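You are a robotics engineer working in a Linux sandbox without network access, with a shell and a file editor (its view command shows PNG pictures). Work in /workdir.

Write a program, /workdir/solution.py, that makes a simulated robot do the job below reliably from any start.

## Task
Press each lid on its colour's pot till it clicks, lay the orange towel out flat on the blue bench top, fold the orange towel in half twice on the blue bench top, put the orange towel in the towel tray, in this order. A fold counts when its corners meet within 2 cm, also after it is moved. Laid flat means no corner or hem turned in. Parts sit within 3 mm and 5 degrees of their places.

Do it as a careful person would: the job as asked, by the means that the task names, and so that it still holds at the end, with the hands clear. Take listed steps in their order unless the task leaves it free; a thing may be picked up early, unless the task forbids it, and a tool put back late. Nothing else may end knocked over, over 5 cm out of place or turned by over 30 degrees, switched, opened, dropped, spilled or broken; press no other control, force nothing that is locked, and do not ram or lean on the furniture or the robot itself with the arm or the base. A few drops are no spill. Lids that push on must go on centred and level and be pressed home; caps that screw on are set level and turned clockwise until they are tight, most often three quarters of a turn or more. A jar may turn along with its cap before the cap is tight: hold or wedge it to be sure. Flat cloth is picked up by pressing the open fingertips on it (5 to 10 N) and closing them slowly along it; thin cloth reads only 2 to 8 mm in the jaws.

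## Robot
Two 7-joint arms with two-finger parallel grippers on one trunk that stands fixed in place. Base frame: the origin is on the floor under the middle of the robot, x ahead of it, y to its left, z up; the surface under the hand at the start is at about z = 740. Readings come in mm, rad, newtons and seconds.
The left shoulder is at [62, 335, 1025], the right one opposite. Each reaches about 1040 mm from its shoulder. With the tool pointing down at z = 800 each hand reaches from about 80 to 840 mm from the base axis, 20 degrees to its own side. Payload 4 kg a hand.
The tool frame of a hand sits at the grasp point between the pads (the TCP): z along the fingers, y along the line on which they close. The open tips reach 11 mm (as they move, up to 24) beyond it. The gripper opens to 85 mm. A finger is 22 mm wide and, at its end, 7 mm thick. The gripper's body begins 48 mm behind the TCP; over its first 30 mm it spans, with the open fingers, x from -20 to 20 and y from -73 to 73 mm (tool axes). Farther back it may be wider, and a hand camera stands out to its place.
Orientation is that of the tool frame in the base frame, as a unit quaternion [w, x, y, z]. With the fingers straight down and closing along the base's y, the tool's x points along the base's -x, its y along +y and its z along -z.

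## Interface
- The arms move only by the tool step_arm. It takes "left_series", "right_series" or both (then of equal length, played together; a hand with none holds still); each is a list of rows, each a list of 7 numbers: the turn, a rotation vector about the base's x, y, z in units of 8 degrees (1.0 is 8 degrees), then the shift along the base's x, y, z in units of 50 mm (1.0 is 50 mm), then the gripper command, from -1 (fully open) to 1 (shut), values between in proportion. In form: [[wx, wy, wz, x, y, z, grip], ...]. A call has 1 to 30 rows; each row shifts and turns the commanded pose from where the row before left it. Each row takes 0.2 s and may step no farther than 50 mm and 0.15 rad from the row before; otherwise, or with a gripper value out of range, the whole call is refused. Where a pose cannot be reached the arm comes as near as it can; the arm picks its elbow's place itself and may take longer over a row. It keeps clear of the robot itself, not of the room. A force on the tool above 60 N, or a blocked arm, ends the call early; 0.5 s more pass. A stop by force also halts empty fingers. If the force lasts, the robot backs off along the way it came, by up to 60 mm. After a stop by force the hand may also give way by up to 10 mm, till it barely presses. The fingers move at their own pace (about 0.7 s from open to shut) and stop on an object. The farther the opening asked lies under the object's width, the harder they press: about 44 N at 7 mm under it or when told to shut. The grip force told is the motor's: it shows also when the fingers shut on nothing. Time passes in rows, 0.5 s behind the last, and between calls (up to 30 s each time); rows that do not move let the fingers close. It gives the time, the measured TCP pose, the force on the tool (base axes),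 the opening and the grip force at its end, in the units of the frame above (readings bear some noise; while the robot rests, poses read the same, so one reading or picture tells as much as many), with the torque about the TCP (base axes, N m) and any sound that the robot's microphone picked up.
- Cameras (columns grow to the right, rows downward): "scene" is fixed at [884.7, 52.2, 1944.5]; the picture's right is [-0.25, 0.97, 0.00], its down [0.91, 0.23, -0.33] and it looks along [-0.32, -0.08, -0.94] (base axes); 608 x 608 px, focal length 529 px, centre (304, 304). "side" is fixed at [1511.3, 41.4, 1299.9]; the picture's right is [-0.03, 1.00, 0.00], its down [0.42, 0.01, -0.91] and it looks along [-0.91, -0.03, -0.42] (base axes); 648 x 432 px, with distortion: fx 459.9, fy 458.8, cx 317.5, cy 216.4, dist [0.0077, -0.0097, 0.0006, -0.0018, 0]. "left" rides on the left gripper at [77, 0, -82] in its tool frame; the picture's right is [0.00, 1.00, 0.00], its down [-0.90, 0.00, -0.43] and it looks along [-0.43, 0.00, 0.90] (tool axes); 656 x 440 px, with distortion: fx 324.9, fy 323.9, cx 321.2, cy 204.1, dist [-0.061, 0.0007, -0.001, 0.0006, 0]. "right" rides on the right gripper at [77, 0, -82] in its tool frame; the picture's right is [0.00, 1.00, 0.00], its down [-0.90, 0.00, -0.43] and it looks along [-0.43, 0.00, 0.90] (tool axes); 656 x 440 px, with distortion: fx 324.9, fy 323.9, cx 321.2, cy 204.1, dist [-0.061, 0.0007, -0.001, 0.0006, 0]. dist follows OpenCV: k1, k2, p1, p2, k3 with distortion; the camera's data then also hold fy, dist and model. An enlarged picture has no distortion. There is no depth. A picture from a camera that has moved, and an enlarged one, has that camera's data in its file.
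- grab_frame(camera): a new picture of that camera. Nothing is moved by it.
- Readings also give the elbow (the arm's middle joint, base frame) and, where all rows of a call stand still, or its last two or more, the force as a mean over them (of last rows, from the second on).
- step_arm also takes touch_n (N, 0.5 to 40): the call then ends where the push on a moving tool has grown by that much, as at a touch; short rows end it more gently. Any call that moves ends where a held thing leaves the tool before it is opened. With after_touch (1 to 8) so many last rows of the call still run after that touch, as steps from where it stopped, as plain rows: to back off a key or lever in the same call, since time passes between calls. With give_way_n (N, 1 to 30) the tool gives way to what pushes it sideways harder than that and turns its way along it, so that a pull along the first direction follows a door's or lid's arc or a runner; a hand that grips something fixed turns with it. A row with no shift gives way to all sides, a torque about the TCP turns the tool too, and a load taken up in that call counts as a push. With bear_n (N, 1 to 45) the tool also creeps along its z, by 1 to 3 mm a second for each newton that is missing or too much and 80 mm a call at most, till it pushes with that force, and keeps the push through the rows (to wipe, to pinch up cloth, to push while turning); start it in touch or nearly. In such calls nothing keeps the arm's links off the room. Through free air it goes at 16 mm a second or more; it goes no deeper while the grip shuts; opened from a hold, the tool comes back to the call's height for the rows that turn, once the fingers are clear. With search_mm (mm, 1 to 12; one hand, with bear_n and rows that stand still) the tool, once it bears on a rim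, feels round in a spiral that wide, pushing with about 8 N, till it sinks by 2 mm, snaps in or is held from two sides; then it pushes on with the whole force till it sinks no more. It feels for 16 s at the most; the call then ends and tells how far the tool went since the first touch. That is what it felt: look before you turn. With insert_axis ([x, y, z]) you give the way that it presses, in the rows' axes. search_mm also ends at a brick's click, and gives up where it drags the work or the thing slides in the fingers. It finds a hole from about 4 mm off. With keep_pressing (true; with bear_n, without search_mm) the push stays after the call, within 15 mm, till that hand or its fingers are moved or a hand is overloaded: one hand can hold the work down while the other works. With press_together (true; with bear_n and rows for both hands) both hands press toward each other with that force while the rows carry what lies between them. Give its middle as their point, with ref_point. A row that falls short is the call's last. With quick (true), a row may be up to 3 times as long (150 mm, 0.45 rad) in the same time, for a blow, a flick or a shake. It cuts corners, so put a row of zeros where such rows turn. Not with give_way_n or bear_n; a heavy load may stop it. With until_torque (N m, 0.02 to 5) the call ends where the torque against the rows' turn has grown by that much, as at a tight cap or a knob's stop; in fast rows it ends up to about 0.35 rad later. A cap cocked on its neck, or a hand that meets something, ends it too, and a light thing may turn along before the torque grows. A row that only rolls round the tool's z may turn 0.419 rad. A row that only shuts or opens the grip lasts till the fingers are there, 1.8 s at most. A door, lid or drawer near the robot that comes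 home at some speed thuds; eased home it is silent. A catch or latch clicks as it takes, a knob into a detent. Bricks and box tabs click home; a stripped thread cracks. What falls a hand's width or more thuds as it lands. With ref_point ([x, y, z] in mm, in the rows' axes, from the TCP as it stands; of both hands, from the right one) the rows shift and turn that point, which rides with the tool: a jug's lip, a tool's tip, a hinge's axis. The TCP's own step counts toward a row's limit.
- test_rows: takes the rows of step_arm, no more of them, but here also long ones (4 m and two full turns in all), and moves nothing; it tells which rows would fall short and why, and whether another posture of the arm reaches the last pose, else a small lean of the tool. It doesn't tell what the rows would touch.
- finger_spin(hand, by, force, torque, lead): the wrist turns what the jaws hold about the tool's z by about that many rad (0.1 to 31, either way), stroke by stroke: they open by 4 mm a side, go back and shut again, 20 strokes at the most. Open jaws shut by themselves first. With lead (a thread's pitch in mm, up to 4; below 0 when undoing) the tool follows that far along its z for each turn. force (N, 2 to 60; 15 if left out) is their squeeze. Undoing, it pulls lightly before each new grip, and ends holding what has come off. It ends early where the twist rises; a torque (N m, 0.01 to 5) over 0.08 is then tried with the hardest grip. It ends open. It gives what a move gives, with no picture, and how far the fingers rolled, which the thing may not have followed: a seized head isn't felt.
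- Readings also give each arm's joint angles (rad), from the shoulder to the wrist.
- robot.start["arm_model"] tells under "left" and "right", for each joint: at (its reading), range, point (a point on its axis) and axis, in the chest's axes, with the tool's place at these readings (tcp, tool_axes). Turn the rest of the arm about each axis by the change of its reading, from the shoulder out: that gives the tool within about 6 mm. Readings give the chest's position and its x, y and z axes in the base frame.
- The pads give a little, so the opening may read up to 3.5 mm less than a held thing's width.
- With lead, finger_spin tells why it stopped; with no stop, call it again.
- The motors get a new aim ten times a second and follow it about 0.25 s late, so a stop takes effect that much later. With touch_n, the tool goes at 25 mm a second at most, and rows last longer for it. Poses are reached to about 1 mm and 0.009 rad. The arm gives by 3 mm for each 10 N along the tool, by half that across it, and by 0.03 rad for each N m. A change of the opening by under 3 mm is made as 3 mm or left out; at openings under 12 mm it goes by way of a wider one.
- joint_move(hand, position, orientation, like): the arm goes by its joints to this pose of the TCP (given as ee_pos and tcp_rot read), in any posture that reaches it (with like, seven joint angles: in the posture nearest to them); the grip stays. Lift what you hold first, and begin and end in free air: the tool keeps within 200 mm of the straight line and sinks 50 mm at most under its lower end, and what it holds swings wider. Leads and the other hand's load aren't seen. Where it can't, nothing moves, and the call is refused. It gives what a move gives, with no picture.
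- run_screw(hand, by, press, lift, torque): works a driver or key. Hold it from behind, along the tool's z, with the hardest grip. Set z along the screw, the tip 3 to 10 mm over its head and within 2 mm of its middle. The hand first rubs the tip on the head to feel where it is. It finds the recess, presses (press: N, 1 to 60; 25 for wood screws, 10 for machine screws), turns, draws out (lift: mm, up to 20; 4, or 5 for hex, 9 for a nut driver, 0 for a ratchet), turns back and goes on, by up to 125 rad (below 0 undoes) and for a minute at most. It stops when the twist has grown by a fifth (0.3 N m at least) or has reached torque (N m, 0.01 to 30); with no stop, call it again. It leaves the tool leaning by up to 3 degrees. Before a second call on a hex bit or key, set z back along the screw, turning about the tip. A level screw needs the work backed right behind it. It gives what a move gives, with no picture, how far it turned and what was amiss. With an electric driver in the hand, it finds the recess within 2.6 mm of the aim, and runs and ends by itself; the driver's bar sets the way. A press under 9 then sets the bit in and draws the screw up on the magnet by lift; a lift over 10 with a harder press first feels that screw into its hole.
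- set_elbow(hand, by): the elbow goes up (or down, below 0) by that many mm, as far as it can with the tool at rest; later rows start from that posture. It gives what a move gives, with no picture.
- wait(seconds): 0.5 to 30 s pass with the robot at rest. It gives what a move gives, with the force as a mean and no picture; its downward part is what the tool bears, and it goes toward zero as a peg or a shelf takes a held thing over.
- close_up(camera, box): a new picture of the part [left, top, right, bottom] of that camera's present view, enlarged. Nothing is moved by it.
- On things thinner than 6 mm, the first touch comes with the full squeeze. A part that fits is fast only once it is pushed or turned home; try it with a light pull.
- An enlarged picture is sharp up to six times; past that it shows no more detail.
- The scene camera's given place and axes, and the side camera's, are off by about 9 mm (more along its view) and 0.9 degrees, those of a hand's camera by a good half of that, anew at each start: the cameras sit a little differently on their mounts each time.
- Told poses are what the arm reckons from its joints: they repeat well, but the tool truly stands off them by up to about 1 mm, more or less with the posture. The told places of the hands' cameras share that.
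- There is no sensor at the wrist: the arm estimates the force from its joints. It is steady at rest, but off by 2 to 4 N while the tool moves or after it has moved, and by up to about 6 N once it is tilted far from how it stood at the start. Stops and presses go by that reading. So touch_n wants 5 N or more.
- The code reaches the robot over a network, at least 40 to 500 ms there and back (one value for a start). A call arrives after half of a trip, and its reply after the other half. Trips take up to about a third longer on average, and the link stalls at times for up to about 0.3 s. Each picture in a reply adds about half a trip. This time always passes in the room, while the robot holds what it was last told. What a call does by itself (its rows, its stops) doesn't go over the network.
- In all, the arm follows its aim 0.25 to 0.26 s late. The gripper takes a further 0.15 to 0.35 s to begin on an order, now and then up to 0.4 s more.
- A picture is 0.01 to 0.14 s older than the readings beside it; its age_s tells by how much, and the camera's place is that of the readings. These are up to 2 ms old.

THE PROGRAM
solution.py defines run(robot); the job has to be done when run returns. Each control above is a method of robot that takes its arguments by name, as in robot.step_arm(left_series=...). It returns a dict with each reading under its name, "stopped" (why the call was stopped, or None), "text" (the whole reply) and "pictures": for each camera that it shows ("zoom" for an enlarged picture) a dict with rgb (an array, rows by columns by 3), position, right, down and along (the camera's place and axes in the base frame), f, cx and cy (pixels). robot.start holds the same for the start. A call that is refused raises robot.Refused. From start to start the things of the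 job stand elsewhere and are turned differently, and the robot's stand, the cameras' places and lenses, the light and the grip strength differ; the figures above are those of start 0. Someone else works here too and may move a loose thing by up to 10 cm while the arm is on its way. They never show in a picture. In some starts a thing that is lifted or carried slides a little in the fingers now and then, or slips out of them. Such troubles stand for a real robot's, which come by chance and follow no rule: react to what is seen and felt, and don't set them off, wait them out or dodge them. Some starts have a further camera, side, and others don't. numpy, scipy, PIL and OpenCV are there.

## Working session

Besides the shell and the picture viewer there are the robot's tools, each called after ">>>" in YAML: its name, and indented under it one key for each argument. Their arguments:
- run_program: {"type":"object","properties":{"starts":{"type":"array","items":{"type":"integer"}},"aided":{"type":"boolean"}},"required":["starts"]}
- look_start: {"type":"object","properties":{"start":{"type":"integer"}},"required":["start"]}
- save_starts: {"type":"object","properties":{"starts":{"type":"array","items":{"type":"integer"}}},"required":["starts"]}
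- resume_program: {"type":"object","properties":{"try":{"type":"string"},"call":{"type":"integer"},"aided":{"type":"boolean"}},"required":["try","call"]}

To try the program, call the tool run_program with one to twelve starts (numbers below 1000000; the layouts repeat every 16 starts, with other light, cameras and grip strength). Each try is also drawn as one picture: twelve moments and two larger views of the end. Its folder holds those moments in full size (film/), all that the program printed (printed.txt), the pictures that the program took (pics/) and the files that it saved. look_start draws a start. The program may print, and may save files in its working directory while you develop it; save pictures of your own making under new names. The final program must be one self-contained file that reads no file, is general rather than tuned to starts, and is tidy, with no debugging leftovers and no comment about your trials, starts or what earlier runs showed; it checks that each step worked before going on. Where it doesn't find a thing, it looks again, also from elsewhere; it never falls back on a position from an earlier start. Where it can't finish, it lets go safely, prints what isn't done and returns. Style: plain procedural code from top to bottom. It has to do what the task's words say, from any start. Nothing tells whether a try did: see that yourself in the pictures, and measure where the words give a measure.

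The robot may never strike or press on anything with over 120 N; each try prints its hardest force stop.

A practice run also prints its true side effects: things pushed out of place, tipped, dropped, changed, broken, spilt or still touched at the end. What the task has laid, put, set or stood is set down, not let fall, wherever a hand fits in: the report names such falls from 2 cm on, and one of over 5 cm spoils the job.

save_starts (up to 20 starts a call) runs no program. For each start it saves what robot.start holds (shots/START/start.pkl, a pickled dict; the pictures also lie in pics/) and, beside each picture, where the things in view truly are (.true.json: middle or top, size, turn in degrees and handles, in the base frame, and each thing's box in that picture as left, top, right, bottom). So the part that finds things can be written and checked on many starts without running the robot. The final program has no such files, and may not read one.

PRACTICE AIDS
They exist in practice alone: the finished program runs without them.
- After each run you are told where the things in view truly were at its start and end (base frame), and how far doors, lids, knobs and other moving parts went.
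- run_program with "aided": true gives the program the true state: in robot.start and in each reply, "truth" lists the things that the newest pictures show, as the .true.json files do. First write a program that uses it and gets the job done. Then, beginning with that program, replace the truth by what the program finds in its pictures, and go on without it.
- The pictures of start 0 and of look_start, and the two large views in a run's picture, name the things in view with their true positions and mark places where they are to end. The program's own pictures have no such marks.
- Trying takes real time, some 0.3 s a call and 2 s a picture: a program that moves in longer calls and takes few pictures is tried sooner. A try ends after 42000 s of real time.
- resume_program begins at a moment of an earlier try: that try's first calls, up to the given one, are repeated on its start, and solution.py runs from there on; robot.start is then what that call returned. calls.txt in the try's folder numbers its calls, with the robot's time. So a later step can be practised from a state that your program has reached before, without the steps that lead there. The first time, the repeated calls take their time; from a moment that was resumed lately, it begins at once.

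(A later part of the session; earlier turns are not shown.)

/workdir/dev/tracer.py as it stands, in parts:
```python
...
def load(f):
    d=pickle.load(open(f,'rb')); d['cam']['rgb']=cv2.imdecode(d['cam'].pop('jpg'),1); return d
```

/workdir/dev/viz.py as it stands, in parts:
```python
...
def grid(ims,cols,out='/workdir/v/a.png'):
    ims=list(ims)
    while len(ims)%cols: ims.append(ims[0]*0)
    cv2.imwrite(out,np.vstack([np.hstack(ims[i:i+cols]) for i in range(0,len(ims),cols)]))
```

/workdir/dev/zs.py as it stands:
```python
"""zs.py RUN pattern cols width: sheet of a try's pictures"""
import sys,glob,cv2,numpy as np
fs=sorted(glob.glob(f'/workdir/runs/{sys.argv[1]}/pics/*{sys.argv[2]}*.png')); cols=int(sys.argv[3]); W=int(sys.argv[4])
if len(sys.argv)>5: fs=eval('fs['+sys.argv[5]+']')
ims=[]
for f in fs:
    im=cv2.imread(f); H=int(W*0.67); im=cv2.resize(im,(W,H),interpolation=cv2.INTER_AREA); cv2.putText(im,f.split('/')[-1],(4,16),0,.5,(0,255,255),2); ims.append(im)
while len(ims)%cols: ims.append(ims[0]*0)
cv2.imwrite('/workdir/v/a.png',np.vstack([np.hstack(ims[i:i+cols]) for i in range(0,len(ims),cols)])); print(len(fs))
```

```bash
cd /workdir && grep -n "" runs/080_start113/trace.txt | sed -n '/^[0-9]*:260/,/^[0-9]*:292/p' | cut -c1-300; cat src/10_motion.py
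```

```text
642:260 grab snap<look<look_down<overview camer=left
643:## REPORT overview hems 293 298 sides 4 4 diag 295 296 top 753.0 open 0.51 [[367, -117, 1], [367, 176, 1], [364, 178, 2], [364, -120, 2]]
644:## STAGE fold1
645:## shape [468.  25.] 90 [293.9 209.4] [4.5 0.4] [2.9 3.5 0.9 0.6] 1.2
646:261 step cross<travel right=12 t=478.2 real=889
647:     r [373.8, -116.2, 804.7] F=[-0.4, -1.3, 0.4] w=48.3 g=0.0 q=[0.8, 0.5, 0.2, 2.2, -0.1, 0.3, -0.5]
648:262 step cross<travel left_=8 t=480.6 real=891
649:     l [571.3, -96.1, 808.2] F=[1.0, -1.4, 0.4] w=38.1 g=0.1 q=[0.5, 1.2, -0.5, 0.8, 0.4, 1.3, 0.6]
650:263 step snap<undisturbed<hover right=1 t=481.6 real=892
651:     r [374.7, -117.0, 804.8] F=[-0.9, -1.3, 0.1] w=48.3 g=0.0 q=[0.8, 0.5, 0.2, 2.2, -0.1, 0.3, -0.5]
652:264 grab snap<undisturbed<hover<touch_down camer=right
653:265 step snap<undisturbed<hover left_=1 t=482.9 real=893
654:     l [570.9, -95.4, 805.9] F=[0.4, -0.5, -1.6] w=38.1 g=0.1 q=[0.5, 1.2, -0.5, 0.8, 0.4, 1.3, 0.6]
655:266 grab snap<undisturbed<hover<touch_down camer=left
656:## undisturbed [np.float64(1.0), np.float64(1.0)]
657:267 step touch_down<take_edges<fold_again left_=2 right=2 t=484.5 real=895
658:     l [569.8, -94.0, 778.6] F=[1.1, -1.2, -0.8] w=38.1 g=0.0 q=[0.5, 1.2, -0.5, 0.8, 0.4, 1.3, 0.6]
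659:     r [373.2, -117.0, 778.3] F=[0.1, -0.9, 0.4] w=48.3 g=0.1 q=[0.7, 0.6, 0.1, 2.2, -0.1, 0.2, -0.5]
660:268 step touch_down<take_edges<fold_again left_=4 right=4 touch=6 t=486.3 real=898
661:     l [570.7, -95.1, 764.1] F=[1.7, -1.6, -1.2] w=38.1 g=0.1 q=[0.5, 1.2, -0.5, 0.8, 0.4, 1.3, 0.6]
662:     r [374.5, -116.9, 763.8] F=[0.4, -1.2, 2.0] w=48.3 g=0.1 q=[0.7, 0.6, 0.1, 2.2, -0.1, 0.2, -0.5]
663:     !! stopped in row 4 (right hand): the force on the tool changed by as much as was asked; the commanded pose now lies on the row's line, as far along as the tool got
664:     towel [[367, -117, 741], [367, 176, 741], [364, 178, 742], [364, -119, 743]] open=0.51 top=753.0
665:## REPORT down hems 293 297 sides 4 4 diag 295 295 top 753.0 open 0.51 [[367, -117, 1], [367, 176, 1], [364, 178, 2], [364, -119, 3]]
666:269 step take_edges<fold_again<see_to_towel left_=10 right=10 bear_=8 t=489.1 real=910
667:     l [555.1, -97.4, 765.4] F=[3.1, -1.3, 7.5] w=2.7 g=13.9 q=[0.5, 1.2, -0.5, 0.9, 0.4, 1.2, 0.5]
668:     r [374.6, -95.3, 766.3] F=[0.0, -2.0, 6.8] w=2.4 g=29.9 q=[0.6, 0.6, -0.0, 2.2, -0.2, 0.1, -0.5]
669:     towel [[370, -93, 740], [366, 172, 741], [362, 173, 742], [367, -92, 742]] open=0.48 top=756.0
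670:## REPORT shut hems 265 265 sides 4 4 diag 266 264 top 756.0 open 0.48 [[370, -93, 0], [366, 172, 1], [362, 173, 2], [367, -92, 2]]
671:270 step ease_up<take_edges<fold_again left_=6 right=6 t=491.0 real=922
672:     l [551.4, -96.2, 772.4] F=[0.4, -0.1, -0.6] w=2.4 g=12.3 q=[0.5, 1.2, -0.5, 0.9, 0.4, 1.2, 0.5]
673:     r [373.8, -95.6, 777.5] F=[1.0, -0.6, 0.0] w=2.4 g=29.5 q=[0.6, 0.6, -0.0, 2.2, -0.2, 0.1, -0.5]
674:     towel [[367, -111, 741], [367, 173, 741], [363, 174, 742], [366, -92, 753]] open=0.48 top=764.0
675:## slack [('left', 2.4, 12.3)]
676:271 step tighten<ease_up<take_edges left_=10 t=494.2 real=939
677:     l [551.5, -96.4, 771.4] F=[0.4, -1.3, -1.6] w=2.4 g=29.8 q=[0.5, 1.2, -0.5, 0.9, 0.4, 1.2, 0.5]
678:     towel [[366, -111, 741], [367, 173, 741], [363, 174, 742], [366, -92, 753]] open=0.48 top=762.0
679:## pinched right [377. -92.] w 2.4 g 29.6 lean 11 twist -180
680:## pinched left [550. -97.] w 2.4 g 29.8 lean 4 twist 82
681:## REPORT eased hems 284 266 sides 22 4 diag 285 265 top 762.0 open 0.48 [[366, -111, 1], [367, 173, 1], [363, 174, 2], [366, -92, 13]]
682:272 grab side_view<report<take_edges<fold_again camer=side
683:273 step take_edges<fold_again<see_to_towel left_=9 right=9 t=497.1 real=952
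684:     l [570.6, -95.8, 764.6] F=[1.0, -0.7, -0.3] w=38.1 g=0.1 q=[0.5, 1.2, -0.5, 0.8, 0.4, 1.3, 0.6]
685:     r [374.0, -113.1, 765.9] F=[0.4, 1.2, 4.6] w=42.0 g=0.0 q=[0.7, 0.6, 0.1, 2.2, -0.1, 0.2, -0.5]
686:     towel [[370, -151, 741], [340, 145, 741], [336, 145, 742], [366, -131, 742]] open=0.5 top=757.0
687:274 step withdraw<take_edges<fold_again left_=3 right=3 t=498.5 real=955
688:     l [572.6, -95.2, 814.1] F=[-0.7, -0.6, 0.4] w=38.1 g=0.0 q=[0.5, 1.2, -0.5, 0.7, 0.4, 1.3, 0.6]
689:     r [366.3, -116.9, 814.6] F=[0.7, -1.0, 0.7] w=42.0 g=0.1 q=[0.8, 0.5, 0.2, 2.2, -0.1, 0.3, -0.5]
690:     towel [[371, -152, 741], [338, 143, 741], [335, 144, 742], [367, -136, 742]] open=0.5 top=755.0
691:275 step cross<travel<park right=13 t=502.0 real=957
692:     r [391.7, -555.0, 999.5] F=[0.6, -0.8, 0.4] w=84.9 g=0.1 q=[-0.1, 0.3, 0.7, 1.7, -0.2, 1.2, 0.2]
693:276 step cross<travel<look left_=9 t=504.7 real=958
694:     l [468.0, 106.7, 1064.8] F=[0.2, -1.6, -0.6] w=85.2 g=0.0 q=[-0.4, 0.4, -0.9, 1.5, -0.0, 1.2, 1.1]
695:277 step snap<look<look_down left_=1 t=505.7 real=959
696:     l [468.3, 106.3, 1064.8] F=[0.0, -1.6, -0.4] w=85.2 g=0.0 q=[-0.4, 0.4, -0.9, 1.5, -0.0, 1.2, 1.1]
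697:278 grab snap<look<look_down<overview camer=left
698:## REPORT overview hems 297 282 sides 17 3 diag 298 281 top 755.0 open 0.5 [[371, -152, 1], [338, 143, 1], [335, 144, 2], [367, -136, 2]]
699:## shape [454.   5.] -84 [291.4 209.5] [1.9 0.9] [2.7 1.1 2.1 7.4] 1.2
700:279 step cross<travel right=11 t=509.1 real=961
701:     r [374.4, -142.5, 805.2] F=[0.1, -0.1, 0.9] w=48.0 g=0.1 q=[0.7, 0.5, 0.2, 2.2, -0.2, 0.3, -0.2]
702:280 step cross<travel left_=9 t=511.8 real=963
703:     l [568.7, -101.9, 805.1] F=[0.4, -1.4, 0.7] w=38.4 g=0.0 q=[0.5, 1.2, -0.4, 0.7, 0.4, 1.3, 0.5]
704:281 step touch_down<take_edges<fold_again left_=2 right=2 t=513.1 real=964
705:     l [569.9, -102.6, 779.5] F=[0.7, -0.4, 0.8] w=38.4 g=0.1 q=[0.5, 1.2, -0.4, 0.8, 0.4, 1.3, 0.5]
706:     r [375.7, -145.3, 778.8] F=[0.2, -1.4, 1.5] w=48.0 g=0.0 q=[0.6, 0.6, 0.1, 2.3, -0.2, 0.2, -0.2]
707:282 step touch_down<take_edges<fold_again left_=4 right=4 touch=6 t=514.9 real=967
708:     l [568.6, -102.3, 763.7] F=[2.0, -0.3, -0.3] w=38.4 g=0.0 q=[0.5, 1.2, -0.4, 0.8, 0.4, 1.2, 0.5]
709:     r [374.5, -144.7, 763.7] F=[-0.3, -1.7, 2.3] w=48.0 g=0.1 q=[0.6, 0.6, 0.1, 2.3, -0.3, 0.1, -0.2]
710:     !! stopped in row 4 (right hand): the force on the tool changed by as much as was asked; the commanded pose now lies on the row's line, as far along as the tool got
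711:     towel [[371, -152, 741], [338, 143, 741], [335, 144, 742], [365, -136, 742]] open=0.5 top=755.0
712:## REPORT down hems 297 282 sides 17 3 diag 298 280 top 755.0 open 0.5 [[371, -152, 1], [338, 143, 1], [335, 144, 2], [365, -136, 2]]
713:283 step take_edges<fold_again<see_to_towel left_=10 right=10 bear_=8 t=517.7 real=978
714:     l [554.4, -107.2, 765.1] F=[1.8, 0.0, 7.9] w=7.5 g=7.3 q=[0.6, 1.2, -0.4, 0.8, 0.4, 1.2, 0.5]
715:     r [373.8, -122.7, 766.5] F=[0.3, -2.6, 7.4] w=2.4 g=29.3 q=[0.5, 0.6, -0.1, 2.3, -0.3, 0.1, -0.2]
716:     towel [[373, -127, 740], [336, 140, 741], [332, 140, 742], [368, -120, 741]] open=0.48 top=757.0
717:## REPORT shut hems 270 262 sides 9 4 diag 270 262 top 757.0 open 0.48 [[373, -127, 0], [336, 140, 1], [332, 140, 2], [368, -120, 1]]
718:284 step ease_up<take_edges<fold_again left_=6 right=6 t=519.6 real=988
719:     l [550.3, -106.6, 772.1] F=[-0.1, -0.7, -0.3] w=2.4 g=30.0 q=[0.6, 1.2, -0.4, 0.8, 0.4, 1.2, 0.5]
720:     r [372.8, -122.5, 778.0] F=[0.4, -1.8, -0.5] w=2.4 g=30.0 q=[0.5, 0.6, -0.1, 2.3, -0.3, 0.1, -0.2]
721:     towel [[372, -142, 741], [336, 140, 741], [332, 141, 742], [367, -120, 752]] open=0.48 top=766.0
722:## pinched right [ 375. -119.] w 2.4 g 30.0 lean 11 twist -180
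723:## pinched left [ 549. -107.] w 2.4 g 30.0 lean 4 twist 82
724:## REPORT eased hems 284 264 sides 25 4 diag 286 262 top 766.0 open 0.48 [[372, -142, 1], [336, 140, 1], [332, 141, 2], [367, -120, 12]]
725:285 grab side_view<report<take_edges<fold_again camer=side
726:286 step take_edges<fold_again<see_to_towel left_=9 right=9 t=522.6 real=1002
727:     l [569.0, -102.3, 763.3] F=[-0.4, -0.1, 0.0] w=38.4 g=0.0 q=[0.5, 1.2, -0.4, 0.8, 0.4, 1.2, 0.5]
728:     r [374.8, -141.7, 765.4] F=[0.3, -0.6, 3.5] w=42.0 g=0.2 q=[0.6, 0.6, 0.1, 2.3, -0.3, 0.1, -0.2]
729:     towel [[381, -180, 741], [310, 107, 740], [306, 107, 741], [371, -160, 743]] open=0.5 top=757.0
730:287 step withdraw<take_edges<fold_again left_=3 right=3 t=523.9 real=1006
731:     l [572.4, -101.7, 812.9] F=[0.0, -0.1, 0.7] w=38.4 g=0.2 q=[0.5, 1.2, -0.4, 0.7, 0.4, 1.3, 0.5]
732:     r [367.5, -145.2, 813.8] F=[0.0, -1.1, 0.0] w=42.0 g=0.0 q=[0.7, 0.4, 0.2, 2.3, -0.2, 0.3, -0.2]
733:     towel [[381, -180, 741], [309, 106, 740], [306, 106, 741], [372, -163, 743]] open=0.51 top=757.0
734:288 step cross<travel<park right=12 t=527.2 real=1008
735:     r [392.9, -556.1, 1000.0] F=[-1.1, -0.8, 1.1] w=85.2 g=0.1 q=[-0.1, 0.3, 0.7, 1.7, -0.2, 1.2, 0.2]
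736:289 step cross<travel<look left_=9 t=530.6 real=1009
737:     l [455.4, 86.4, 1064.8] F=[-1.5, 0.3, -0.3] w=85.2 g=0.0 q=[-0.3, 0.4, -0.9, 1.5, -0.1, 1.1, 1.1]
738:290 step snap<look<look_down left_=1 t=531.5 real=1010
739:     l [455.5, 86.5, 1064.8] F=[-1.5, 0.4, -0.3] w=85.2 g=0.2 q=[-0.3, 0.4, -0.9, 1.5, -0.1, 1.1, 1.1]
740:291 grab snap<look<look_down<overview camer=left
741:## REPORT overview hems 295 277 sides 19 3 diag 296 276 top 757.0 open 0.51 [[381, -180, 1], [309, 106, 0], [306, 106, 1], [372, -163, 3]]
742:## shape [441. -16.] -77 [290.5 210. ] [2.1 2.4] [2.5 1.3 2.3 7.5] 1.5
743:292 step cross<travel right=11 t=534.9 real=1013
"""Caps the four paint pots, then spreads the towel, folds it twice and lays it in the tray.

Lengths are in mm and angles in degrees, in the base frame. A pose of a hand is an array of seven:
the place of its TCP (3), the lean of its fingers toward x and y (2), its yaw and its opening.
"""
import cv2
import numpy as np
from scipy.optimize import least_squares
from scipy.spatial.transform import Rotation

HANDS = ("left", "right")
SIDE = {"left": 1, "right": -1}
OTHER = {"left": "right", "right": "left"}
SHOULDER = {"left": np.array([62.0, 335.0, 1025.0]), "right": np.array([62.0, -335.0, 1025.0])}
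UPPER_ARM, FOREARM, HAND_LENGTH = 421.0, 314.0, 310.0
FINGERS_DOWN = np.diag([-1.0, 1.0, -1.0])
CAMERA_PLACE = np.array([77.0, 0.0, -82.0])
SIGHT_LINE = np.array([-0.391, 0.0, 0.921])   # through a hand camera's picture, a little above its middle
UP = np.array([0.0, 0.0, 1.0])
BENCH = 740.0
OPEN, FINGER_WIDTH = 85.0, 22.0

state = {}   # the robot, its latest reply, and what has been found out about the room
aim = {}     # the pose that each hand was last brought to
mount = {}   # how each hand camera sits off its told place: a shift and a turn in tool axes


class Trouble(Exception):
    """The job cannot go on."""


# ---------------------------------------------------------------- geometry

def length(vector):
    return float(np.linalg.norm(vector))


def unit(vector):
    return np.asarray(vector, float) / max(length(vector), 1e-9)


def heading(angle):
    return np.array([np.cos(np.radians(angle)), np.sin(np.radians(angle))])


def left_of(direction):
    return np.array([-direction[1], direction[0]])


def angle_of(vector):
    return float(np.degrees(np.arctan2(vector[1], vector[0])))


def wrap(angle, period=360):
    return (angle + period / 2) % period - period / 2


def bearing(hand, place):
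    """The direction from the hand's shoulder to a place."""
    return angle_of(np.asarray(place)[:2] - SHOULDER[hand][:2])


def pose(place, z, yaw, opening, lean=(0, 0)):
    return np.array([place[0], place[1], z, lean[0], lean[1], yaw, opening], float)


def shifted(old, shift=(0, 0, 0), opening=None):
    new = old.copy()
    new[:len(shift)] += shift
    if opening is not None:
        new[6] = opening
    return new


def tool_axes(at):
    lean = Rotation.from_rotvec([at[4], -at[3], 0], degrees=True)
    return (lean * Rotation.from_euler("z", at[5], degrees=True)).as_matrix() @ FINGERS_DOWN


def tip_reach(opening):
    """How far the fingertips stand beyond the TCP."""
    return np.sqrt(57.15 ** 2 - (opening / 2 - 6) ** 2) - 32.85


def within_reach(hand, at):
    """Whether the arm gets there with its elbow up, neither stretched out nor too bent at the wrist."""
    fingers = tool_axes(at)[:, 2]
    wrist = at[:3] - HAND_LENGTH * fingers - SHOULDER[hand]
    far = length(wrist)
    if not 260 < far < 712:
        return False
    bend = np.arccos((FOREARM ** 2 + far ** 2 - UPPER_ARM ** 2) / (2 * FOREARM * far))
    rise = np.arctan2(wrist[2], length(wrist[:2])) - bend
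    forearm = np.append(unit(wrist[:2]) * np.cos(rise), np.sin(rise))
    return forearm @ fingers > np.cos(np.radians(103))


def leant_out(hand, at):
    """The pose with its fingers leant away from the shoulder, or toward it, as far as reaching it takes."""
    outward = heading(bearing(hand, at))
    for lean in sorted(range(-30, 80, 2), key=abs):
        new = shifted(at, [0, 0, 0, *(lean * outward)])
        if within_reach(hand, new):
            return new
    return at


# ---------------------------------------------------------------- motion

def reading(hand, name):
    return np.array(state["reply"][hand + "_" + name], float)


def measured_axes(hand):
    return Rotation.from_quat(np.roll(reading(hand, "tcp_rot"), -1)).as_matrix()


def adopt_measured_pose(hand):
    axes = measured_axes(hand)
    lean = unit(axes[:2, 2]) * np.degrees(np.arccos(np.clip(-axes[2, 2], -1, 1)))
    upright = Rotation.from_rotvec([-lean[1], lean[0], 0], degrees=True).as_matrix() @ axes
    yaw = aim[hand][5] + wrap(angle_of(-upright[:, 0]) - aim[hand][5])
    aim[hand] = np.array([*reading(hand, "ee_pos"), *lean, yaw, aim[hand][6]])


def row_between(old, new):
    turn = Rotation.from_matrix(tool_axes(new) @ tool_axes(old).T).as_rotvec(degrees=True)
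    grip = np.clip(1 - 2 * new[6] / OPEN, -1, 1)
    return [round(float(value), 6) for value in (*(turn / 8), *((new[:3] - old[:3]) / 50), grip)]


def move(*legs, step=45.0, **options):
    """Moves through the legs and tells whether the end was reached.

    A leg is a dict of poses by hand. It may also set its own "step" a row, or its least number of "rows".
    """
    hands = [hand for hand in HANDS if any(hand in leg for leg in legs)]
    track = [{hand: aim[hand] for hand in hands}]
    for leg in legs:
        start = track[-1]
        change = {hand: leg.get(hand, start[hand]) - start[hand] for hand in hands}
        rows = max(max(length(way[:3]) / leg.get("step", step), (length(way[3:5]) + abs(way[5])) / 8)
                   for way in change.values())
        rows = max(leg.get("rows", 1), int(np.ceil(rows - 1e-6)))
        for row in range(1, rows + 1):
            track.append({hand: shifted(start[hand], way[:6] * row / rows, start[hand][6] + way[6])
                          for hand, way in change.items()})
    state["told"] = ""
    for first in range(0, len(track) - 1, 30):
        part = track[first:first + 31]
        series = {hand + "_series": [row_between(old[hand], new[hand]) for old, new in zip(part, part[1:])]
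                  for hand in hands}
        state["reply"] = state["robot"].step_arm(**series, **options)
        state["told"] += state["reply"]["text"]
        aim.update(part[-1])
        cut_short = bool(state["reply"]["stopped"]) or "out of reach" in state["reply"]["text"]
        if cut_short:
            break
    for hand in hands:
        adopt_measured_pose(hand)
    return not cut_short


def set_opening(hands, opening):
    move({hand: shifted(aim[hand], opening=opening) for hand in hands})


def swing_to(hand, at):
    """Goes to a pose in free air by the joints, which also brings the elbow up."""
    posture = [-np.radians(bearing(hand, at)), 0.45, 0.0, 1.5, 0.0, 1.2, 0.0]
    orientation = np.roll(Rotation.from_matrix(tool_axes(at)).as_quat(), 1)
    try:
        state["reply"] = state["robot"].joint_move(
            hand=hand, position=at[:3].tolist(), orientation=orientation.tolist(), like=posture)
    except state["robot"].Refused:
        return False
    aim[hand] = shifted(at, opening=aim[hand][6])
    adopt_measured_pose(hand)
    return length(aim[hand][:3] - at[:3]) < 10


def raise_elbow(hand):
    try:
        state["reply"] = state["robot"].set_elbow(hand=hand, by=200)
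    except state["robot"].Refused:
        pass


def travel(hand, to, height=870.0):
    """Takes an empty hand to a pose, crossing the bench at a safe height; tells whether it got there."""
    def raised(at):
        return leant_out(hand, shifted(at, [0, 0, max(0.0, height - at[2])]))

    def cross():
        return move(*[{hand: raised(at)} for at in (aim[hand], to) if at[2] < height - 1], {hand: to})

    if cross():
        return True
    for arm in HANDS:
        raise_elbow(arm)
    if cross():
        return True
    move({hand: shifted(aim[hand], [0, 0, max(0.0, 930 - aim[hand][2])])})
    above = raised(shifted(to, [0, 0, max(0.0, 930 - to[2])]))
    return swing_to(hand, above) and move({hand: to})


def rest_pose(hand):
    place = SHOULDER[hand][:2] + [330, SIDE[hand] * 220]
    return pose(place, 1000, bearing(hand, place) + 180, OPEN)


def park(hand):
    if length(aim[hand][:3] - rest_pose(hand)[:3]) > 30:
        travel(hand, rest_pose(hand))


def take_over(robot):
    """Starts both arms off from their resting places with the elbows up."""
    state.clear()
    state.update(robot=robot, reply=robot.start, told="", twist={})
    for hand in HANDS:
        aim[hand] = pose((0, 0), 0, 180, OPEN)
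        mount[hand] = np.zeros(6)
        adopt_measured_pose(hand)
    for hand in HANDS:
        if not swing_to(hand, rest_pose(hand)):
            park(hand)
```

```bash
cd /workdir && grep -n "" runs/072_start105/trace.txt | grep -A32 "touch_down<take_edges<fold_again" | head -60 | cut -c1-260; echo; grep -n "" runs/080_start124/trace.txt | grep -A22 "touch_down<take_edges<fold_again" | head -40 | cut -c1-260;  cat dev/two.sh; cat dev/exp35.py | head -30; ls runs/080_start113/pics | sed -n '60,100p'
```

```text
23:11 step touch_down<take_edges<fold_again left_=2 right=2 t=437.9 real=13
24:     l [567.3, -205.8, 780.9] F=[0.2, -0.1, 1.1] w=38.5 g=0.0 q=[0.7, 1.3, 0.2, 0.6, -0.5, 1.3, -2.0]
25:     r [375.0, -228.9, 777.0] F=[-0.1, 0.6, -1.3] w=47.9 g=0.1 q=[0.2, 0.6, -0.0, 2.2, -0.1, 0.3, -0.2]
26:12 step touch_down<take_edges<fold_again left_=4 right=4 touch=6 t=439.6 real=19
27:     l [568.5, -205.4, 765.8] F=[-0.6, 1.0, 0.5] w=38.5 g=0.1 q=[0.7, 1.3, 0.2, 0.6, -0.5, 1.2, -2.0]
28:     r [374.2, -228.4, 762.7] F=[-0.1, 0.7, -1.0] w=47.9 g=0.0 q=[0.2, 0.6, -0.0, 2.3, -0.1, 0.3, -0.2]
29:     !! stopped in row 4 (right hand): the force on the tool changed by as much as was asked; the commanded pose now lies on the row's line, as far along as the tool got
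30:## LG down tips [374, -227, 1] [566, -211, 4] c0,c3,c2,c1 [[364, -238, 1], [362, -230, 3], [361, 62, 3], [362, 56, 1]] most 300 top 12.0 [(38.5, 0.1), (47.9, 0.0)] leans [0. 3.] [ -6. -15.]
31:13 step take_edges<fold_again left_=10 right=10 bear_=8 t=442.6 real=44
32:     l [550.6, -204.1, 767.3] F=[0.5, 0.9, 9.6] w=2.5 g=31.7 q=[0.8, 1.2, 0.2, 0.7, -0.5, 1.2, -1.9]
33:     r [376.1, -208.1, 765.2] F=[-1.4, -1.2, 6.7] w=8.3 g=13.6 q=[0.1, 0.6, -0.2, 2.2, -0.1, 0.3, -0.1]
34:     towel [[367, -208, 741], [362, 52, 741], [362, 56, 743], [364, -208, 745]] open=0.47 top=760.0
35:## LG shut tips [376, -205, 1] [548, -210, 4] c0,c3,c2,c1 [[367, -208, 1], [364, -208, 5], [362, 56, 3], [362, 52, 1]] most 264 top 20.0 [(2.5, 31.7), (8.3, 13.6)] leans [-0.  8.] [ -6. -15.]
36:14 step ease_up<take_edges<fold_again left_=6 right=6 t=444.4 real=60
37:     l [548.5, -203.8, 775.1] F=[-0.3, 0.7, 0.3] w=2.5 g=32.5 q=[0.8, 1.2, 0.2, 0.7, -0.5, 1.2, -1.9]
38:     r [375.7, -207.1, 775.3] F=[-0.7, 2.8, -2.3] w=8.3 g=12.9 q=[0.1, 0.6, -0.2, 2.2, -0.1, 0.3, -0.1]
39:     towel [[366, -207, 751], [365, 53, 741], [364, 57, 743], [364, -208, 755]] open=0.48 top=768.0
40:## slack [('right', 8.3, 12.9)]
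41:15 step tighten<ease_up<take_edges right=10 t=447.4 real=85
42:     r [375.4, -207.2, 774.9] F=[-1.3, 0.5, -0.6] w=7.2 g=20.0 q=[0.1, 0.6, -0.2, 2.2, -0.1, 0.3, -0.1]
43:     towel [[367, -206, 750], [365, 53, 741], [364, 57, 743], [364, -207, 755]] open=0.48 top=768.0
44:## pinched right [ 375. -204.] w 7.2 g 20.0 lean 8 twist 180
45:## pinched left [ 547. -208.] w 2.5 g 31.8 lean 17 twist -80
46:## LG eased tips [375, -204, 11] [546, -210, 12] c0,c3,c2,c1 [[367, -206, 10], [364, -207, 15], [364, 57, 3], [365, 53, 1]] most 264 top 28.0 [(2.5, 31.8), (7.2, 20.0)] leans [-0.  8.] [ -7. -15.]
47:16 step carry<lay_doubled<fold_again left_=2 right=2 t=448.4 real=93
48:     l [548.3, -203.5, 794.9] F=[0.3, 1.7, -0.7] w=2.5 g=31.5 q=[0.8, 1.2, 0.2, 0.7, -0.5, 1.2, -2.0]
49:     r [375.9, -206.9, 794.9] F=[0.4, 1.2, -2.3] w=7.2 g=20.6 q=[0.1, 0.5, -0.2, 2.2, -0.1, 0.4, -0.1]
50:     towel [[367, -206, 770], [365, 53, 741], [364, 57, 743], [365, -207, 774]] open=0.47 top=788.0
51:17 step carry<lay_doubled<fold_again left_=14 right=14 t=452.0 real=120
52:     l [539.8, -221.6, 1020.7] F=[-3.7, 0.2, -0.5] w=2.5 g=31.3 q=[0.9, 0.9, 0.3, 0.5, -0.3, 1.4, -2.2]
53:     r [365.5, -219.9, 1048.8] F=[2.7, 1.4, -3.6] w=7.2 g=20.8 q=[0.9, -0.2, 0.3, 2.1, 0.3, 1.0, -0.8]
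54:     towel [[367, -222, 1023], [360, -219, 761], [361, -210, 763], [363, -223, 1026]] open=0.1 top=1045.0
55:## LG hanging tips [374, -220, 287] [544, -227, 258] c0,c3,c2,c1 [[367, -222, 283], [363, -223, 286], [361, -210, 23], [360, -219, 21]] most 265 top 305.0 [(2.5, 31.3), (7.2, 20.8)] leans [22. -1.] [ 10. -12.]
56:18 step carry<lay_doubled<fold_again left_=17 right=17 t=456.0 real=150
57:     l [547.5, -15.3, 906.3] F=[-1.9, -0.5, -0.1] w=2.5 g=31.7 q=[0.8, 0.8, 0.3, 1.1, -0.2, 1.3, -1.9]
58:     r [371.0, -8.3, 937.1] F=[1.1, 0.4, -4.2] w=4.3 g=31.8 q=[1.1, 0.4, 0.2, 1.8, 0.1, 0.8, -0.9]

620:248 step touch_down<take_edges<fold_again left_=2 right=2 t=439.2 real=841
621:     l [607.0, -152.9, 780.4] F=[-0.2, 0.7, 1.4] w=38.1 g=0.1 q=[0.6, 1.2, -0.3, 0.6, 0.1, 1.2, 0.7]
622:     r [412.5, -179.0, 777.8] F=[-0.5, 1.0, 0.1] w=48.5 g=0.1 q=[0.4, 0.6, -0.1, 2.2, 0.1, 0.3, -0.5]
623:249 step touch_down<take_edges<fold_again left_=4 right=4 touch=6 t=440.9 real=845
624:     l [606.7, -153.8, 765.6] F=[0.3, -0.4, 2.9] w=38.1 g=0.0 q=[0.6, 1.3, -0.3, 0.6, 0.1, 1.2, 0.7]
625:     r [413.5, -180.4, 763.7] F=[-0.5, -0.1, 1.7] w=48.5 g=0.1 q=[0.3, 0.6, -0.1, 2.2, 0.1, 0.2, -0.5]
626:     !! stopped in row 4 (right hand): the force on the tool changed by as much as was asked; the commanded pose now lies on the row's line, as far along as the tool got
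627:## REPORT down hems 297 294 sides 3 3 diag 295 296 top 748.0 open 0.51 [[403, -190, 1], [402, 107, 1], [403, 105, 3], [403, -189, 4]]
628:250 step take_edges<fold_again<see_to_towel left_=10 right=10 bear_=8 t=443.6 real=856
629:     l [590.2, -157.4, 766.6] F=[4.0, -1.7, 6.9] w=3.3 g=6.6 q=[0.6, 1.2, -0.3, 0.7, 0.1, 1.2, 0.7]
630:     r [413.1, -160.4, 766.3] F=[-0.1, -5.2, 9.2] w=6.7 g=5.1 q=[0.2, 0.6, -0.2, 2.2, 0.1, 0.2, -0.5]
631:     towel [[404, -160, 741], [408, 102, 741], [409, 100, 743], [404, -161, 746]] open=0.46 top=764.0
632:## REPORT shut hems 262 261 sides 5 3 diag 260 263 top 764.0 open 0.46 [[404, -160, 1], [408, 102, 1], [409, 100, 3], [404, -161, 6]]
633:251 step ease_up<take_edges<fold_again left_=6 right=6 t=446.3 real=871
634:     l [588.0, -156.7, 774.3] F=[0.7, 0.4, -1.6] w=3.0 g=5.6 q=[0.6, 1.2, -0.3, 0.7, 0.1, 1.2, 0.7]
635:     r [412.2, -157.2, 776.4] F=[0.2, -0.4, 0.0] w=6.3 g=3.9 q=[0.2, 0.6, -0.2, 2.2, 0.1, 0.2, -0.5]
636:     towel [[403, -155, 751], [408, 102, 741], [409, 100, 743], [403, -157, 757]] open=0.46 top=772.0
637:## slack [('right', 6.3, 3.9), ('left', 3.0, 5.6)]
638:252 step tighten<ease_up<take_edges left_=10 right=10 t=449.3 real=887
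639:     l [587.6, -156.8, 774.0] F=[-0.1, -0.2, -0.3] w=3.0 g=20.7 q=[0.6, 1.2, -0.3, 0.7, 0.1, 1.2, 0.7]
640:     r [412.5, -157.0, 776.5] F=[-1.0, 0.4, 0.5] w=5.5 g=15.0 q=[0.2, 0.6, -0.2, 2.2, 0.1, 0.2, -0.5]
641:     towel [[403, -155, 750], [409, 102, 741], [410, 100, 743], [404, -156, 756]] open=0.46 top=771.0
642:## slack [('right', 5.5, 15.0)]
643:253 step tighten<ease_up<take_edges right=10 t=452.3 real=902
644:     r [411.7, -157.8, 775.9] F=[-0.9, 1.1, 0.6] w=5.5 g=14.8 q=[0.2, 0.6, -0.2, 2.2, 0.1, 0.2, -0.5]
645:     towel [[403, -156, 750], [409, 102, 741], [410, 100, 743], [403, -157, 755]] open=0.47 top=772.0
#!/bin/bash
# two.sh RUN...: logs and a sheet of the zooms of these runs
cd /workdir; date; rm -f v/p_*.png
for r in "$@"; do d=$(basename runs/${r}_start*); echo $d; grep "## " runs/$d/trace.txt | cut -c1-215; tail -3 runs/$d/printed.txt; python3 dev/zs.py $d zoom 5 384 && cp v/a.png v/p_$r.png; done
python3 -c "
import cv2,glob,numpy as np
cv2.imwrite('/workdir/v/a.png',np.vstack([cv2.imread(f) for f in sorted(glob.glob('/workdir/v/p_*.png'))]))"
import os
def lz(h='left',half=75):
    c=(321,204+324*np.tan(np.arctan2(77,82+tip_reach(aim[h][6])-6)-np.radians(25.5)))
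    state['robot'].close_up(camera=h,box=[int(c[0]-half*1.5),int(c[1]-half),int(c[0]+half*1.5),int(c[1]+half)])
def grip(edge,inward,depth,yaw,pile=4,most=6):
    track=sweep_poses('left',edge,inward,depth,yaw,pile,most,np.zeros(2))
    touch_down({'left':track[0]},20); lg('down')
    dz=aim['left'][2]-track[0][2]; n=len(track)
    move({'rows':2},*[{'left':shifted(p,[0,0,dz])} for p in track[1:]],bear_n=8); lg('closing')
    ease_up({'left':(edge,None,inward)}); lg('eased'); lz()
def sz(tag):
    lg(tag); o=own().mean(0); f=fingertips('left'); side_zoom((o+f)/2,50)
def two(holds,corner,angle,way,height,drop=0):
    places={h:corner+turned(p+[0,way],angle) for h,p in holds.items()}
    hs={'right':height,'left':height-drop}
    return kept_apart(places,lambda h,lean: holding(h,places[h],hs[h],-SIDE[h]*heading(angle),lean))
def run(robot):
    n=int(os.path.basename(os.getcwd()).split('_')[0])
    dev_start(robot,True); state['near']=321.; state['middle']=-86.5; cams(robot); state['tr']=0
    plan=overview(400,np.array([461.,-61])); shape=shape_of(plan); along=shape['along']; across=left_of(along); angle=angle_of(along)
    A,B,D=(nearest(shape['corners'],shape['centre']+a*along+b*across,200) for a,b in((-100,-70),(100,-70),(100,70)))
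    note('A',A,'B',B)
    centre,ta,_=state['tray']; tang=angle_of(ta)
    depth,off,H=(31,26,58) if n==78 else (35,34,85)
    grip(D-off*across,-along,depth,angle+270)
    P=lambda a,b: centre+turned((a,b),tang)
    start=fingertips('left')[:2]
    def go(p,h,dirn): carry({'left':holding('left',p,h,-heading(dirn))},step=14); sz('drag')
    carry({"left": leant_out("left", shifted(aim["left"], [0, 0, 10]))}, step=10)
    go(start+[5,50],40,25); go(P(-65,-165),H,50); go(P(-60,-90),H+4,50); go(P(-35,-25),H+4,35); go(P(15,25),H,15); go(P(60,48),40,5); go(P(88,56),13,0)
140_right.png
143_right.json
143_right.png
147_right.json
147_right.png
152_right.json
152_right.png
171_right.json
171_right.png
175_right.json
175_right.png
180_right.json
180_right.png
201_left.json
201_left.png
205_left.json
205_left.png
208_left.json
208_left.png
213_right.json
213_right.png
224_left.json
224_left.png
227_left.json
227_left.png
239_side.json
239_side.png
248_left.json
248_left.png
251_left.json
251_left.png
262_side.json
262_side.png
271_left.json
271_left.png
282_left.json
282_left.png
287_left.json
287_left.png
289_right.json
289_right.png
```

```bash
cd /workdir && diff src_079/70_fold.py src/70_fold.py | head -120
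```

```text
14a15,17
> # The way of the hold into the tray: its place along and across the tray, its height, and how the towel then lies turned.
> TRAY_PATH = ((-66, -90, 62, 55), (-38, -22, 62, 40), (14, 30, 58, 20), (58, 55, 40, 10), (85, 64, 13, 5))
> 
32c35
<     for _ in range(3):
---
>     for count in range(3):
38,39c41,44
<         if pinch({hand: (on_stripe(plan, end, -along), -along, -SIDE[hand] * line) for hand, end in ends.items()}, 8, plan):
<             crease, span = strip_place(max(232, 560 - state["near"])), held_line()[1]
---
>         grips = {hand: (on_stripe(plan, end, -along), -along, -SIDE[hand] * line) for hand, end in ends.items()}
>         if pinch(grips, 8, None if count else plan):
>             toward_left_arm = np.clip(-20 - state["middle"], 0, max(0, state["half width"] - 167))
>             crease, span = strip_place(max(232, 560 - state["near"]), toward_left_arm), held_line()[1]
153,154c158,159
<                  "left": (crease + GRIP_MARGIN * across, heading(angle + 170), 22, angle + 260, 2.5, 4)}
<         if take_edges(plan, edges, line, {"right": 3.3, "left": 1.0}):
---
>                  "left": (crease + (GRIP_MARGIN + 6) * across, heading(angle + 188), 22, angle + 98, 2.5, 4)}
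>         if take_edges(None if count else plan, edges, line, {"right": 3.3, "left": 1.0}):
161,162c166,167
< def lay_in_tray(lying):
<     """Lifts the towel, which lies along that direction, by its far end and trails it in over the tray's near rim."""
---
> def draw_into_tray(angle):
>     """Draws the held towel, which lies at that angle, over the bench and the tray's rim; hanging, its layers would part."""
164,169c169,174
<     start = fingertips("left")[:2]
<     carry({"left": leant_out("left", shifted(aim["left"], [0, 0, 20]))}, step=10)
<     carry(*[{"left": holding("left", start - way * lying, height, -lying)} for way, height in ((35, 115), (85, 195), (110, 250))], step=24)
<     report('hanging')  #dev
<     carry({"left": holding("left", centre - 205 * along, 250, -along)}, step=30)
<     for way, height in ((-205, 198), (-130, 190), (-60, 150), (10, 85), (72, 13)): carry({"left": holding("left", centre + way * along, height, -along)}, step=16); report('station')  #dev
---
>     tray_angle = angle_of(along)
>     start = np.array([*turned(fingertips("left")[:2] - centre, -tray_angle), 30, angle - tray_angle])
>     at_wall = np.array([min(-72, start[0] / 2 - 33), -165, 58, 55])
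>     carry({"left": leant_out("left", shifted(aim["left"], [0, 0, 10]))}, step=10)
>     carry(*[{"left": holding("left", centre + turned(place, tray_angle), height, -heading(tray_angle + turn))}
>             for *place, height, turn in ((2 * start + at_wall) / 3, at_wall, *TRAY_PATH)], step=14)
172d176
<     press_ridge("left", along)
176c180
<     """Takes the folded towel by its first crease into the tray, and checks that it lies there as neatly."""
---
>     """Takes the folded towel into the tray by the corner where its creases meet, and checks that it lies there as neatly."""
180c184
<         if not neatly_folded(shape, FOLDED_TWICE, 8 if count else 0):
---
>         if not neatly_folded(shape, FOLDED_TWICE, 6 if count else 0):
182,185c186,189
<         along = shape["along"]
<         edge = shape["centre"] + along * shape["sizes"][0] / 2
<         if take_edges(plan, {"left": (edge, -along, 33, angle_of(along) + 90, 4, 6)}, along, {"left": 3.0}):
<             lay_in_tray(along)
---
>         along, angle = shape["along"], angle_of(shape["along"])
>         edge = nearest(shape["corners"], shape["centre"] + turned(FOLDED_TWICE / 2, angle), 200) - 27 * left_of(along)
>         if take_edges(None if count else plan, {"left": (edge, -along, 32, angle + 90, 4, 6)}, along, {"left": 4.5}):
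>             draw_into_tray(angle)
187c191
<             if neatly_folded(shape, FOLDED_TWICE, 2) and max(outside("tray", corner) for corner in shape["corners"]) < 0:
---
>             if neatly_folded(shape, FOLDED_TWICE, 1) and max(outside("tray", corner) for corner in shape["corners"]) < 0:
```

```bash
cd /workdir && cat dev/sheet.py | head -30; cat dev/crop.py | head -30; cat dev/common.py | head -80; ls runs/080_start113/pics | tail -40 | grep png | tr '\n' ' '; grep -c . runs/080_start113/calls.txt; sed -n '268,290p' runs/080_start113/calls.txt | cut -c1-160
```

```text
import sys,glob,cv2,numpy as np,os
run=sorted(glob.glob('/workdir/runs/'+sys.argv[1]+'*'))[-1]
pat=sys.argv[2] if len(sys.argv)>2 else '*'
cols=int(sys.argv[3]) if len(sys.argv)>3 else 3
W=int(sys.argv[4]) if len(sys.argv)>4 else 600
fs=[]
for p in pat.split(','):
    if '-' in p and p[0].isdigit():
        a,b=map(int,p.split('-')); fs+=[f for f in sorted(glob.glob(run+'/pics/*.png')) if a<=int(os.path.basename(f).split('_')[0])<=b]
    elif p[0]=='/': fs+=sorted(glob.glob(run+p))
    else: fs+=[f for f in sorted(glob.glob(run+'/pics/'+p+'*.png')) if not os.path.basename(f).startswith('000')]
ims=[]
for f in fs:
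    im=cv2.imread(f); s=min(W/im.shape[1],W*.72/im.shape[0]); im=cv2.resize(im,None,fx=s,fy=s,interpolation=cv2.INTER_AREA)
    im=cv2.copyMakeBorder(im,0,int(W*.72)+1-im.shape[0],0,W+1-im.shape[1],0); cv2.putText(im,os.path.basename(f)[:-4],(5,18),0,.55,(0,255,255),2); ims.append(im)
while len(ims)%cols: ims.append(ims[0]*0)
cv2.imwrite('/workdir/v/a.png',np.vstack([np.hstack(ims[i:i+cols]) for i in range(0,len(ims),cols)]))
print(run,len(fs))
"""crop.py 'RUN:n:u,v,r ...' cols size gamma"""
import sys; sys.path.insert(0,'/workdir/dev')
from viz import *
cols=int(sys.argv[2]); size=int(sys.argv[3]); g=float(sys.argv[4]); ims=[]
for item in sys.argv[1].split(' '):
    run,n,pl=item.split(':'); im=load(f'/workdir/runs/{run}/shot_{int(n):03d}.pkl')['cam']['rgb'][...,::-1]
    u,v,r=map(float,pl.split(',')); k=size/2/r
    im=cv2.warpAffine(np.ascontiguousarray(im),np.array([[k,0,size/2-k*u],[0,k,size/2-k*v]]),(size,size),flags=cv2.INTER_CUBIC)
    im=((im/255)**g*255).astype(np.uint8); cv2.putText(im,run[:3]+':'+n,(4,16),0,.5,(0,255,255),2); ims.append(im)
grid(ims,cols)
def truth(name):
    for t in state['reply'].get('truth',[]):
        if t['name']==name: return t
def own(): return np.array(truth('orange towel')['own_corners'])
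def dev_zone():
    import os,json,glob
    n=int(os.getcwd().split('start')[-1]); state['n']=n; T={}
    for f in sorted(glob.glob(f'/workdir/shots/{n%16}/pics/*.true.json')):
        d=json.load(open(f)); T.update({t['name']:t for t in (d if isinstance(d,list) else d['things'])})
    b=T['blue bench top']['top']; t=T['tray']; a=np.radians(t['yaw'])
    edge=t['top'][1]-120*abs(np.sin(a))-150*abs(np.cos(a))
    state['near']=b[0]-359; state['middle']=(edge+b[1]-270)/2; state['T']=T; state['rack']=(np.array([state['near']+199,b[1]-300]),heading(0),np.array([152,30]))
    state['tray']=(np.array(t['top'][:2]),heading(wrap(t['yaw']+90,180)),np.array([150,120])); state['twist']={h:180 for h in HANDS}; state['deadline']=1e9
def dev_start(robot,resume=False):
    import pickle
    robot = Trace(robot); globals()['note'] = robot.note
    if resume:
        state.update(robot=robot,reply=robot.start,told='')
        for h in HANDS:
            aim[h]=pose((0,0),0,bearing(h,reading(h,'ee_pos'))+180,0 if thickness(h)<12 else thickness(h)); adopt_measured_pose(h)
    else: take_over(robot)
    dev_zone(); M=pickle.load(open('/workdir/dev/mounts.pkl','rb'))
    if state['n'] in M: mount.update(M[state['n']])
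    else: survey()
def rel(tag,mid=None,line=None):
    if mid is None: mid,_,line=held_line()
    o=own(); a=heading(line); note('REL',tag,[(round((p[:2]-mid)@a),round((p[:2]-mid)@left_of(a)),round(p[2]-740)) for p in o],'most',round(max(length(p-q) for p in o for q in o)),'flat',round(max(length((p-q)[:2]) for p in o for q in o)),'top',truth('orange towel')['top_z'],[(thickness(h),float(reading(h,'grasp_force')),float(reading(h,'ft_force')[2])) for h in HANDS])
def pics():
    for h in HANDS: state['robot'].grab_frame(camera=h)
    side_view()
def slant_pose(hand,target,distance,extra,turn=0):
    out=bearing(hand,target)+turn; at=pose((0,0),0,out+180,OPEN,(23+extra)*heading(out))
    at[:3]=target-tool_axes(at)@(CAMERA_PLACE+distance*SIGHT_LINE); return at
def zoom(hand,target,half=55):
    v=snap(hand); c=to_pixels(v,target)[0]; c=np.clip(c,[half*1.5,half],[655-half*1.5,439-half])
    state['robot'].close_up(camera=hand,box=[int(c[0]-half*1.5),int(c[1]-half),int(c[0]+half*1.5),int(c[1]+half)])
def moved(tag,o0):
    note('MOVED',tag,np.round(own()-o0).astype(int).tolist(),'top',truth('orange towel')['top_z'],[(thickness(h),float(reading(h,'grasp_force'))) for h in HANDS],np.round(fingertips('right'),1))
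def side_zoom(target,half=45):
    if 'side' not in state['cams']: return
    p=state['cams']['side']; d=np.array(target)-p['position']; z=d@np.array(p['along'])
    c=np.array([p['cx']+p['f']*(d@np.array(p['right']))/z,p['cy']+p['f']*(d@np.array(p['down']))/z])
    state['robot'].close_up(camera='side',box=[int(c[0]-half*1.5),int(c[1]-half),int(c[0]+half*1.5),int(c[1]+half)])
def cams(robot):
    state['cams']={}
    for c in ('side','scene'):
        try: state['cams'][c]=state['robot'].grab_frame(camera=c)['pictures'][c]
        except state['robot'].Refused: pass
309_left.png 316_side.png 322_left.png 330_side.png 336_left.png 344_side.png 350_left.png 358_side.png 364_left.png 370_left.png 373_left.png 378_right.png 389_right.png 401_left.png 410_left.png 413_left.png 417_right.png 428_left.png 436_left.png 441_right.png 390
268 486.3 s step_arm
269 489.1 s step_arm
270 491.0 s step_arm
271 494.2 s step_arm
272 494.4 s grab_frame
273 497.1 s step_arm
274 498.5 s step_arm
275 502.0 s step_arm
276 504.7 s step_arm
277 505.7 s step_arm
278 505.9 s grab_frame
279 509.1 s step_arm
280 511.8 s step_arm
281 513.1 s step_arm
282 514.9 s step_arm
283 517.7 s step_arm
284 519.6 s step_arm
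285 519.9 s grab_frame
286 522.6 s step_arm
287 523.9 s step_arm
288 527.2 s step_arm
289 530.6 s step_arm
290 531.5 s step_arm
```

```bash
cd /workdir && python3 - <<'E'
import cv2,numpy as np,glob,json
def crop(f,p,r=60,size=480):
    im=cv2.imread(f); c=json.load(open(f[:-4]+'.json'))
    d=np.array(p)-c['position']; z=d@np.array(c['along']); u=c['cx']+c['f']*(d@np.array(c['right']))/z; v=c['cy']+c['f']*(d@np.array(c['down']))/z
    k=size/2/r
    im=cv2.warpAffine(im,np.array([[k,0,size/2-k*u],[0,k,size/2-k*v]]),(size,size),flags=cv2.INTER_CUBIC); cv2.putText(im,f.split('/')[-1],(4,16),0,.5,(0,255,255),2); return im
fs=sorted(glob.glob('runs/080_start113/pics/*.png'))
print([f.split('/')[-1] for f in fs][-40:])
E
ls runs/080_start113 | head -20
```

```text
['152_right.png', '171_right.png', '175_right.png', '180_right.png', '201_left.png', '205_left.png', '208_left.png', '213_right.png', '224_left.png', '227_left.png', '239_side.png', '248_left.png', '251_left.png', '262_side.png', '271_left.png', '282_left.png', '287_left.png', '289_right.png', '303_left.png', '307_right.png', '309_left.png', '316_side.png', '322_left.png', '330_side.png', '336_left.png', '344_side.png', '350_left.png', '358_side.png', '364_left.png', '370_left.png', '373_left.png', '378_right.png', '389_right.png', '401_left.png', '410_left.png', '413_left.png', '417_right.png', '428_left.png', '436_left.png', '441_right.png']
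calls.txt
film
film.png
pics
printed.txt
shot_005.pkl
shot_008.pkl
shot_011.pkl
shot_014.pkl
shot_017.pkl
shot_020.pkl
shot_023.pkl
shot_026.pkl
shot_029.pkl
shot_032.pkl
shot_037.pkl
shot_040.pkl
shot_043.pkl
shot_046.pkl
shot_049.pkl
```

```bash
cd /workdir && ls runs/080_start113/shot_2[5-9]* && cat dev/viz.py | head -40 && cat > dev/shots.py <<'E'
"""shots.py cols width RUN:n[,n...] ..."""
import sys; sys.path.insert(0,'/workdir/dev')
from viz import *
import glob
cols=int(sys.argv[1]); W=int(sys.argv[2]); ims=[]
for item in sys.argv[3:]:
    run,ns=item.split(':'); run=sorted(glob.glob('/workdir/runs/*'+run))[-1]
    for n in ns.split(','):
        im=np.ascontiguousarray(load(f'{run}/shot_{int(n):03d}.pkl')['cam']['rgb'][...,::-1])
        im=cv2.resize(im,(W,int(W*.67)),interpolation=cv2.INTER_AREA); cv2.putText(im,run.split('start')[-1]+':'+n,(4,16),0,.5,(0,255,255),2); ims.append(im)
grid(ims,cols)
E
python3 dev/shots.py 3 656 080_start113:260,264,266,272,278,285
```

```text
runs/080_start113/shot_260.pkl
runs/080_start113/shot_264.pkl
runs/080_start113/shot_266.pkl
runs/080_start113/shot_272.pkl
runs/080_start113/shot_278.pkl
runs/080_start113/shot_285.pkl
runs/080_start113/shot_291.pkl
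runs/080_start113/shot_298.pkl
import sys,glob,json,os; sys.path.insert(0,'/workdir'); sys.path.insert(0,'/workdir/dev')
import numpy as np, cv2, importlib, pickle
import solution as s
from tracer import load
s.state.setdefault("near",200)
from scipy.spatial.transform import Rotation
def mkview(p,rgb,tool=np.eye(3),m=np.zeros(6)):
    sm=cv2.GaussianBlur(rgb,(0,0),.8).astype(np.float32)/255
    return dict(rgb=sm,hsv=cv2.cvtColor(sm,cv2.COLOR_RGB2HSV),tool=tool,place=np.array(p['position'])+tool@m[:3],axes=Rotation.from_rotvec(tool@m[3:]).as_matrix()@np.column_stack([p['right'],p['down'],p['along']]),
      lens=np.array([[p['f'],0,p['cx']],[0,p.get('fy',p['f']),p['cy']],[0,0,1]],float),distortion=np.array(p.get('dist',np.zeros(5)),float))
def shot(f):
    d=load(f); h=d['camera']; m=np.zeros(6); tool=np.eye(3)
    if h in s.HANDS:
        tool=Rotation.from_quat(np.roll(d['state'][h+'_tcp_rot'],-1)).as_matrix(); m=d.get('mount',{}).get(h,m)
    v=mkview(d['cam'],d['cam']['rgb'],tool,m); v['hand']=h; v['truth']={t['name']:t for t in d.get('truth') or []}; v['who']=d['who']; v['name']=f.split('/')[-2][4:].replace('start','s')+':'+f[-7:-4]
    return v
def draw(v,size=600,plan=None,centre=None,span=None):
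    plan=plan or s.plan_of(v); im=np.ascontiguousarray((plan['rgb'][...,::-1]*255).astype(np.uint8))
    P=lambda p:(int(round(p[1]-s.PLAN_ORIGIN[1])),int(round(p[0]-s.PLAN_ORIGIN[0])))
    for p in plan['outline']: im[P(p)[::-1]]=(255,0,0)
    for c in s.corners_of(plan):
        col=(0,255,0) if c['flaw']<1 else (0,0,255)
        cv2.line(im,P(c['tip']),P(c['tip']+45*c['hem']),col,2); cv2.line(im,P(c['tip']),P(c['tip']+45*c['side']),col,1)
        cv2.putText(im,f"{c['flaw']:.1f}/{np.argmax(c['flaws'])}",P(c['tip']-c['inward']*22+[0,-22]),0,.5,(0,0,0),2)
    t=v.get('truth',{}).get('orange towel')
    if t:
        for i,c in enumerate(t['own_corners']): cv2.circle(im,P(c),4,(255,0,255),-1 if c[2]<752 else 1)
    if centre is None:
        a=v['axes'][:,2]; centre=(v['place']+a*(742-v['place'][2])/a[2])[:2]
    span=span or min(700,(v['place'][2]-740)*1.6)
    k=size/span; c=P(centre); im=cv2.warpAffine(im,np.array([[k,0,size/2-k*c[0]],[0,k,size/2-k*c[1]]]),(size,size))
    cv2.putText(im,v.get('name',''),(4,16),0,.5,(0,255,255),2)
    return im
def grid(ims,cols,out='/workdir/v/a.png'):
    ims=list(ims)
    while len(ims)%cols: ims.append(ims[0]*0)
    cv2.imwrite(out,np.vstack([np.hstack(ims[i:i+cols]) for i in range(0,len(ims),cols)]))
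```

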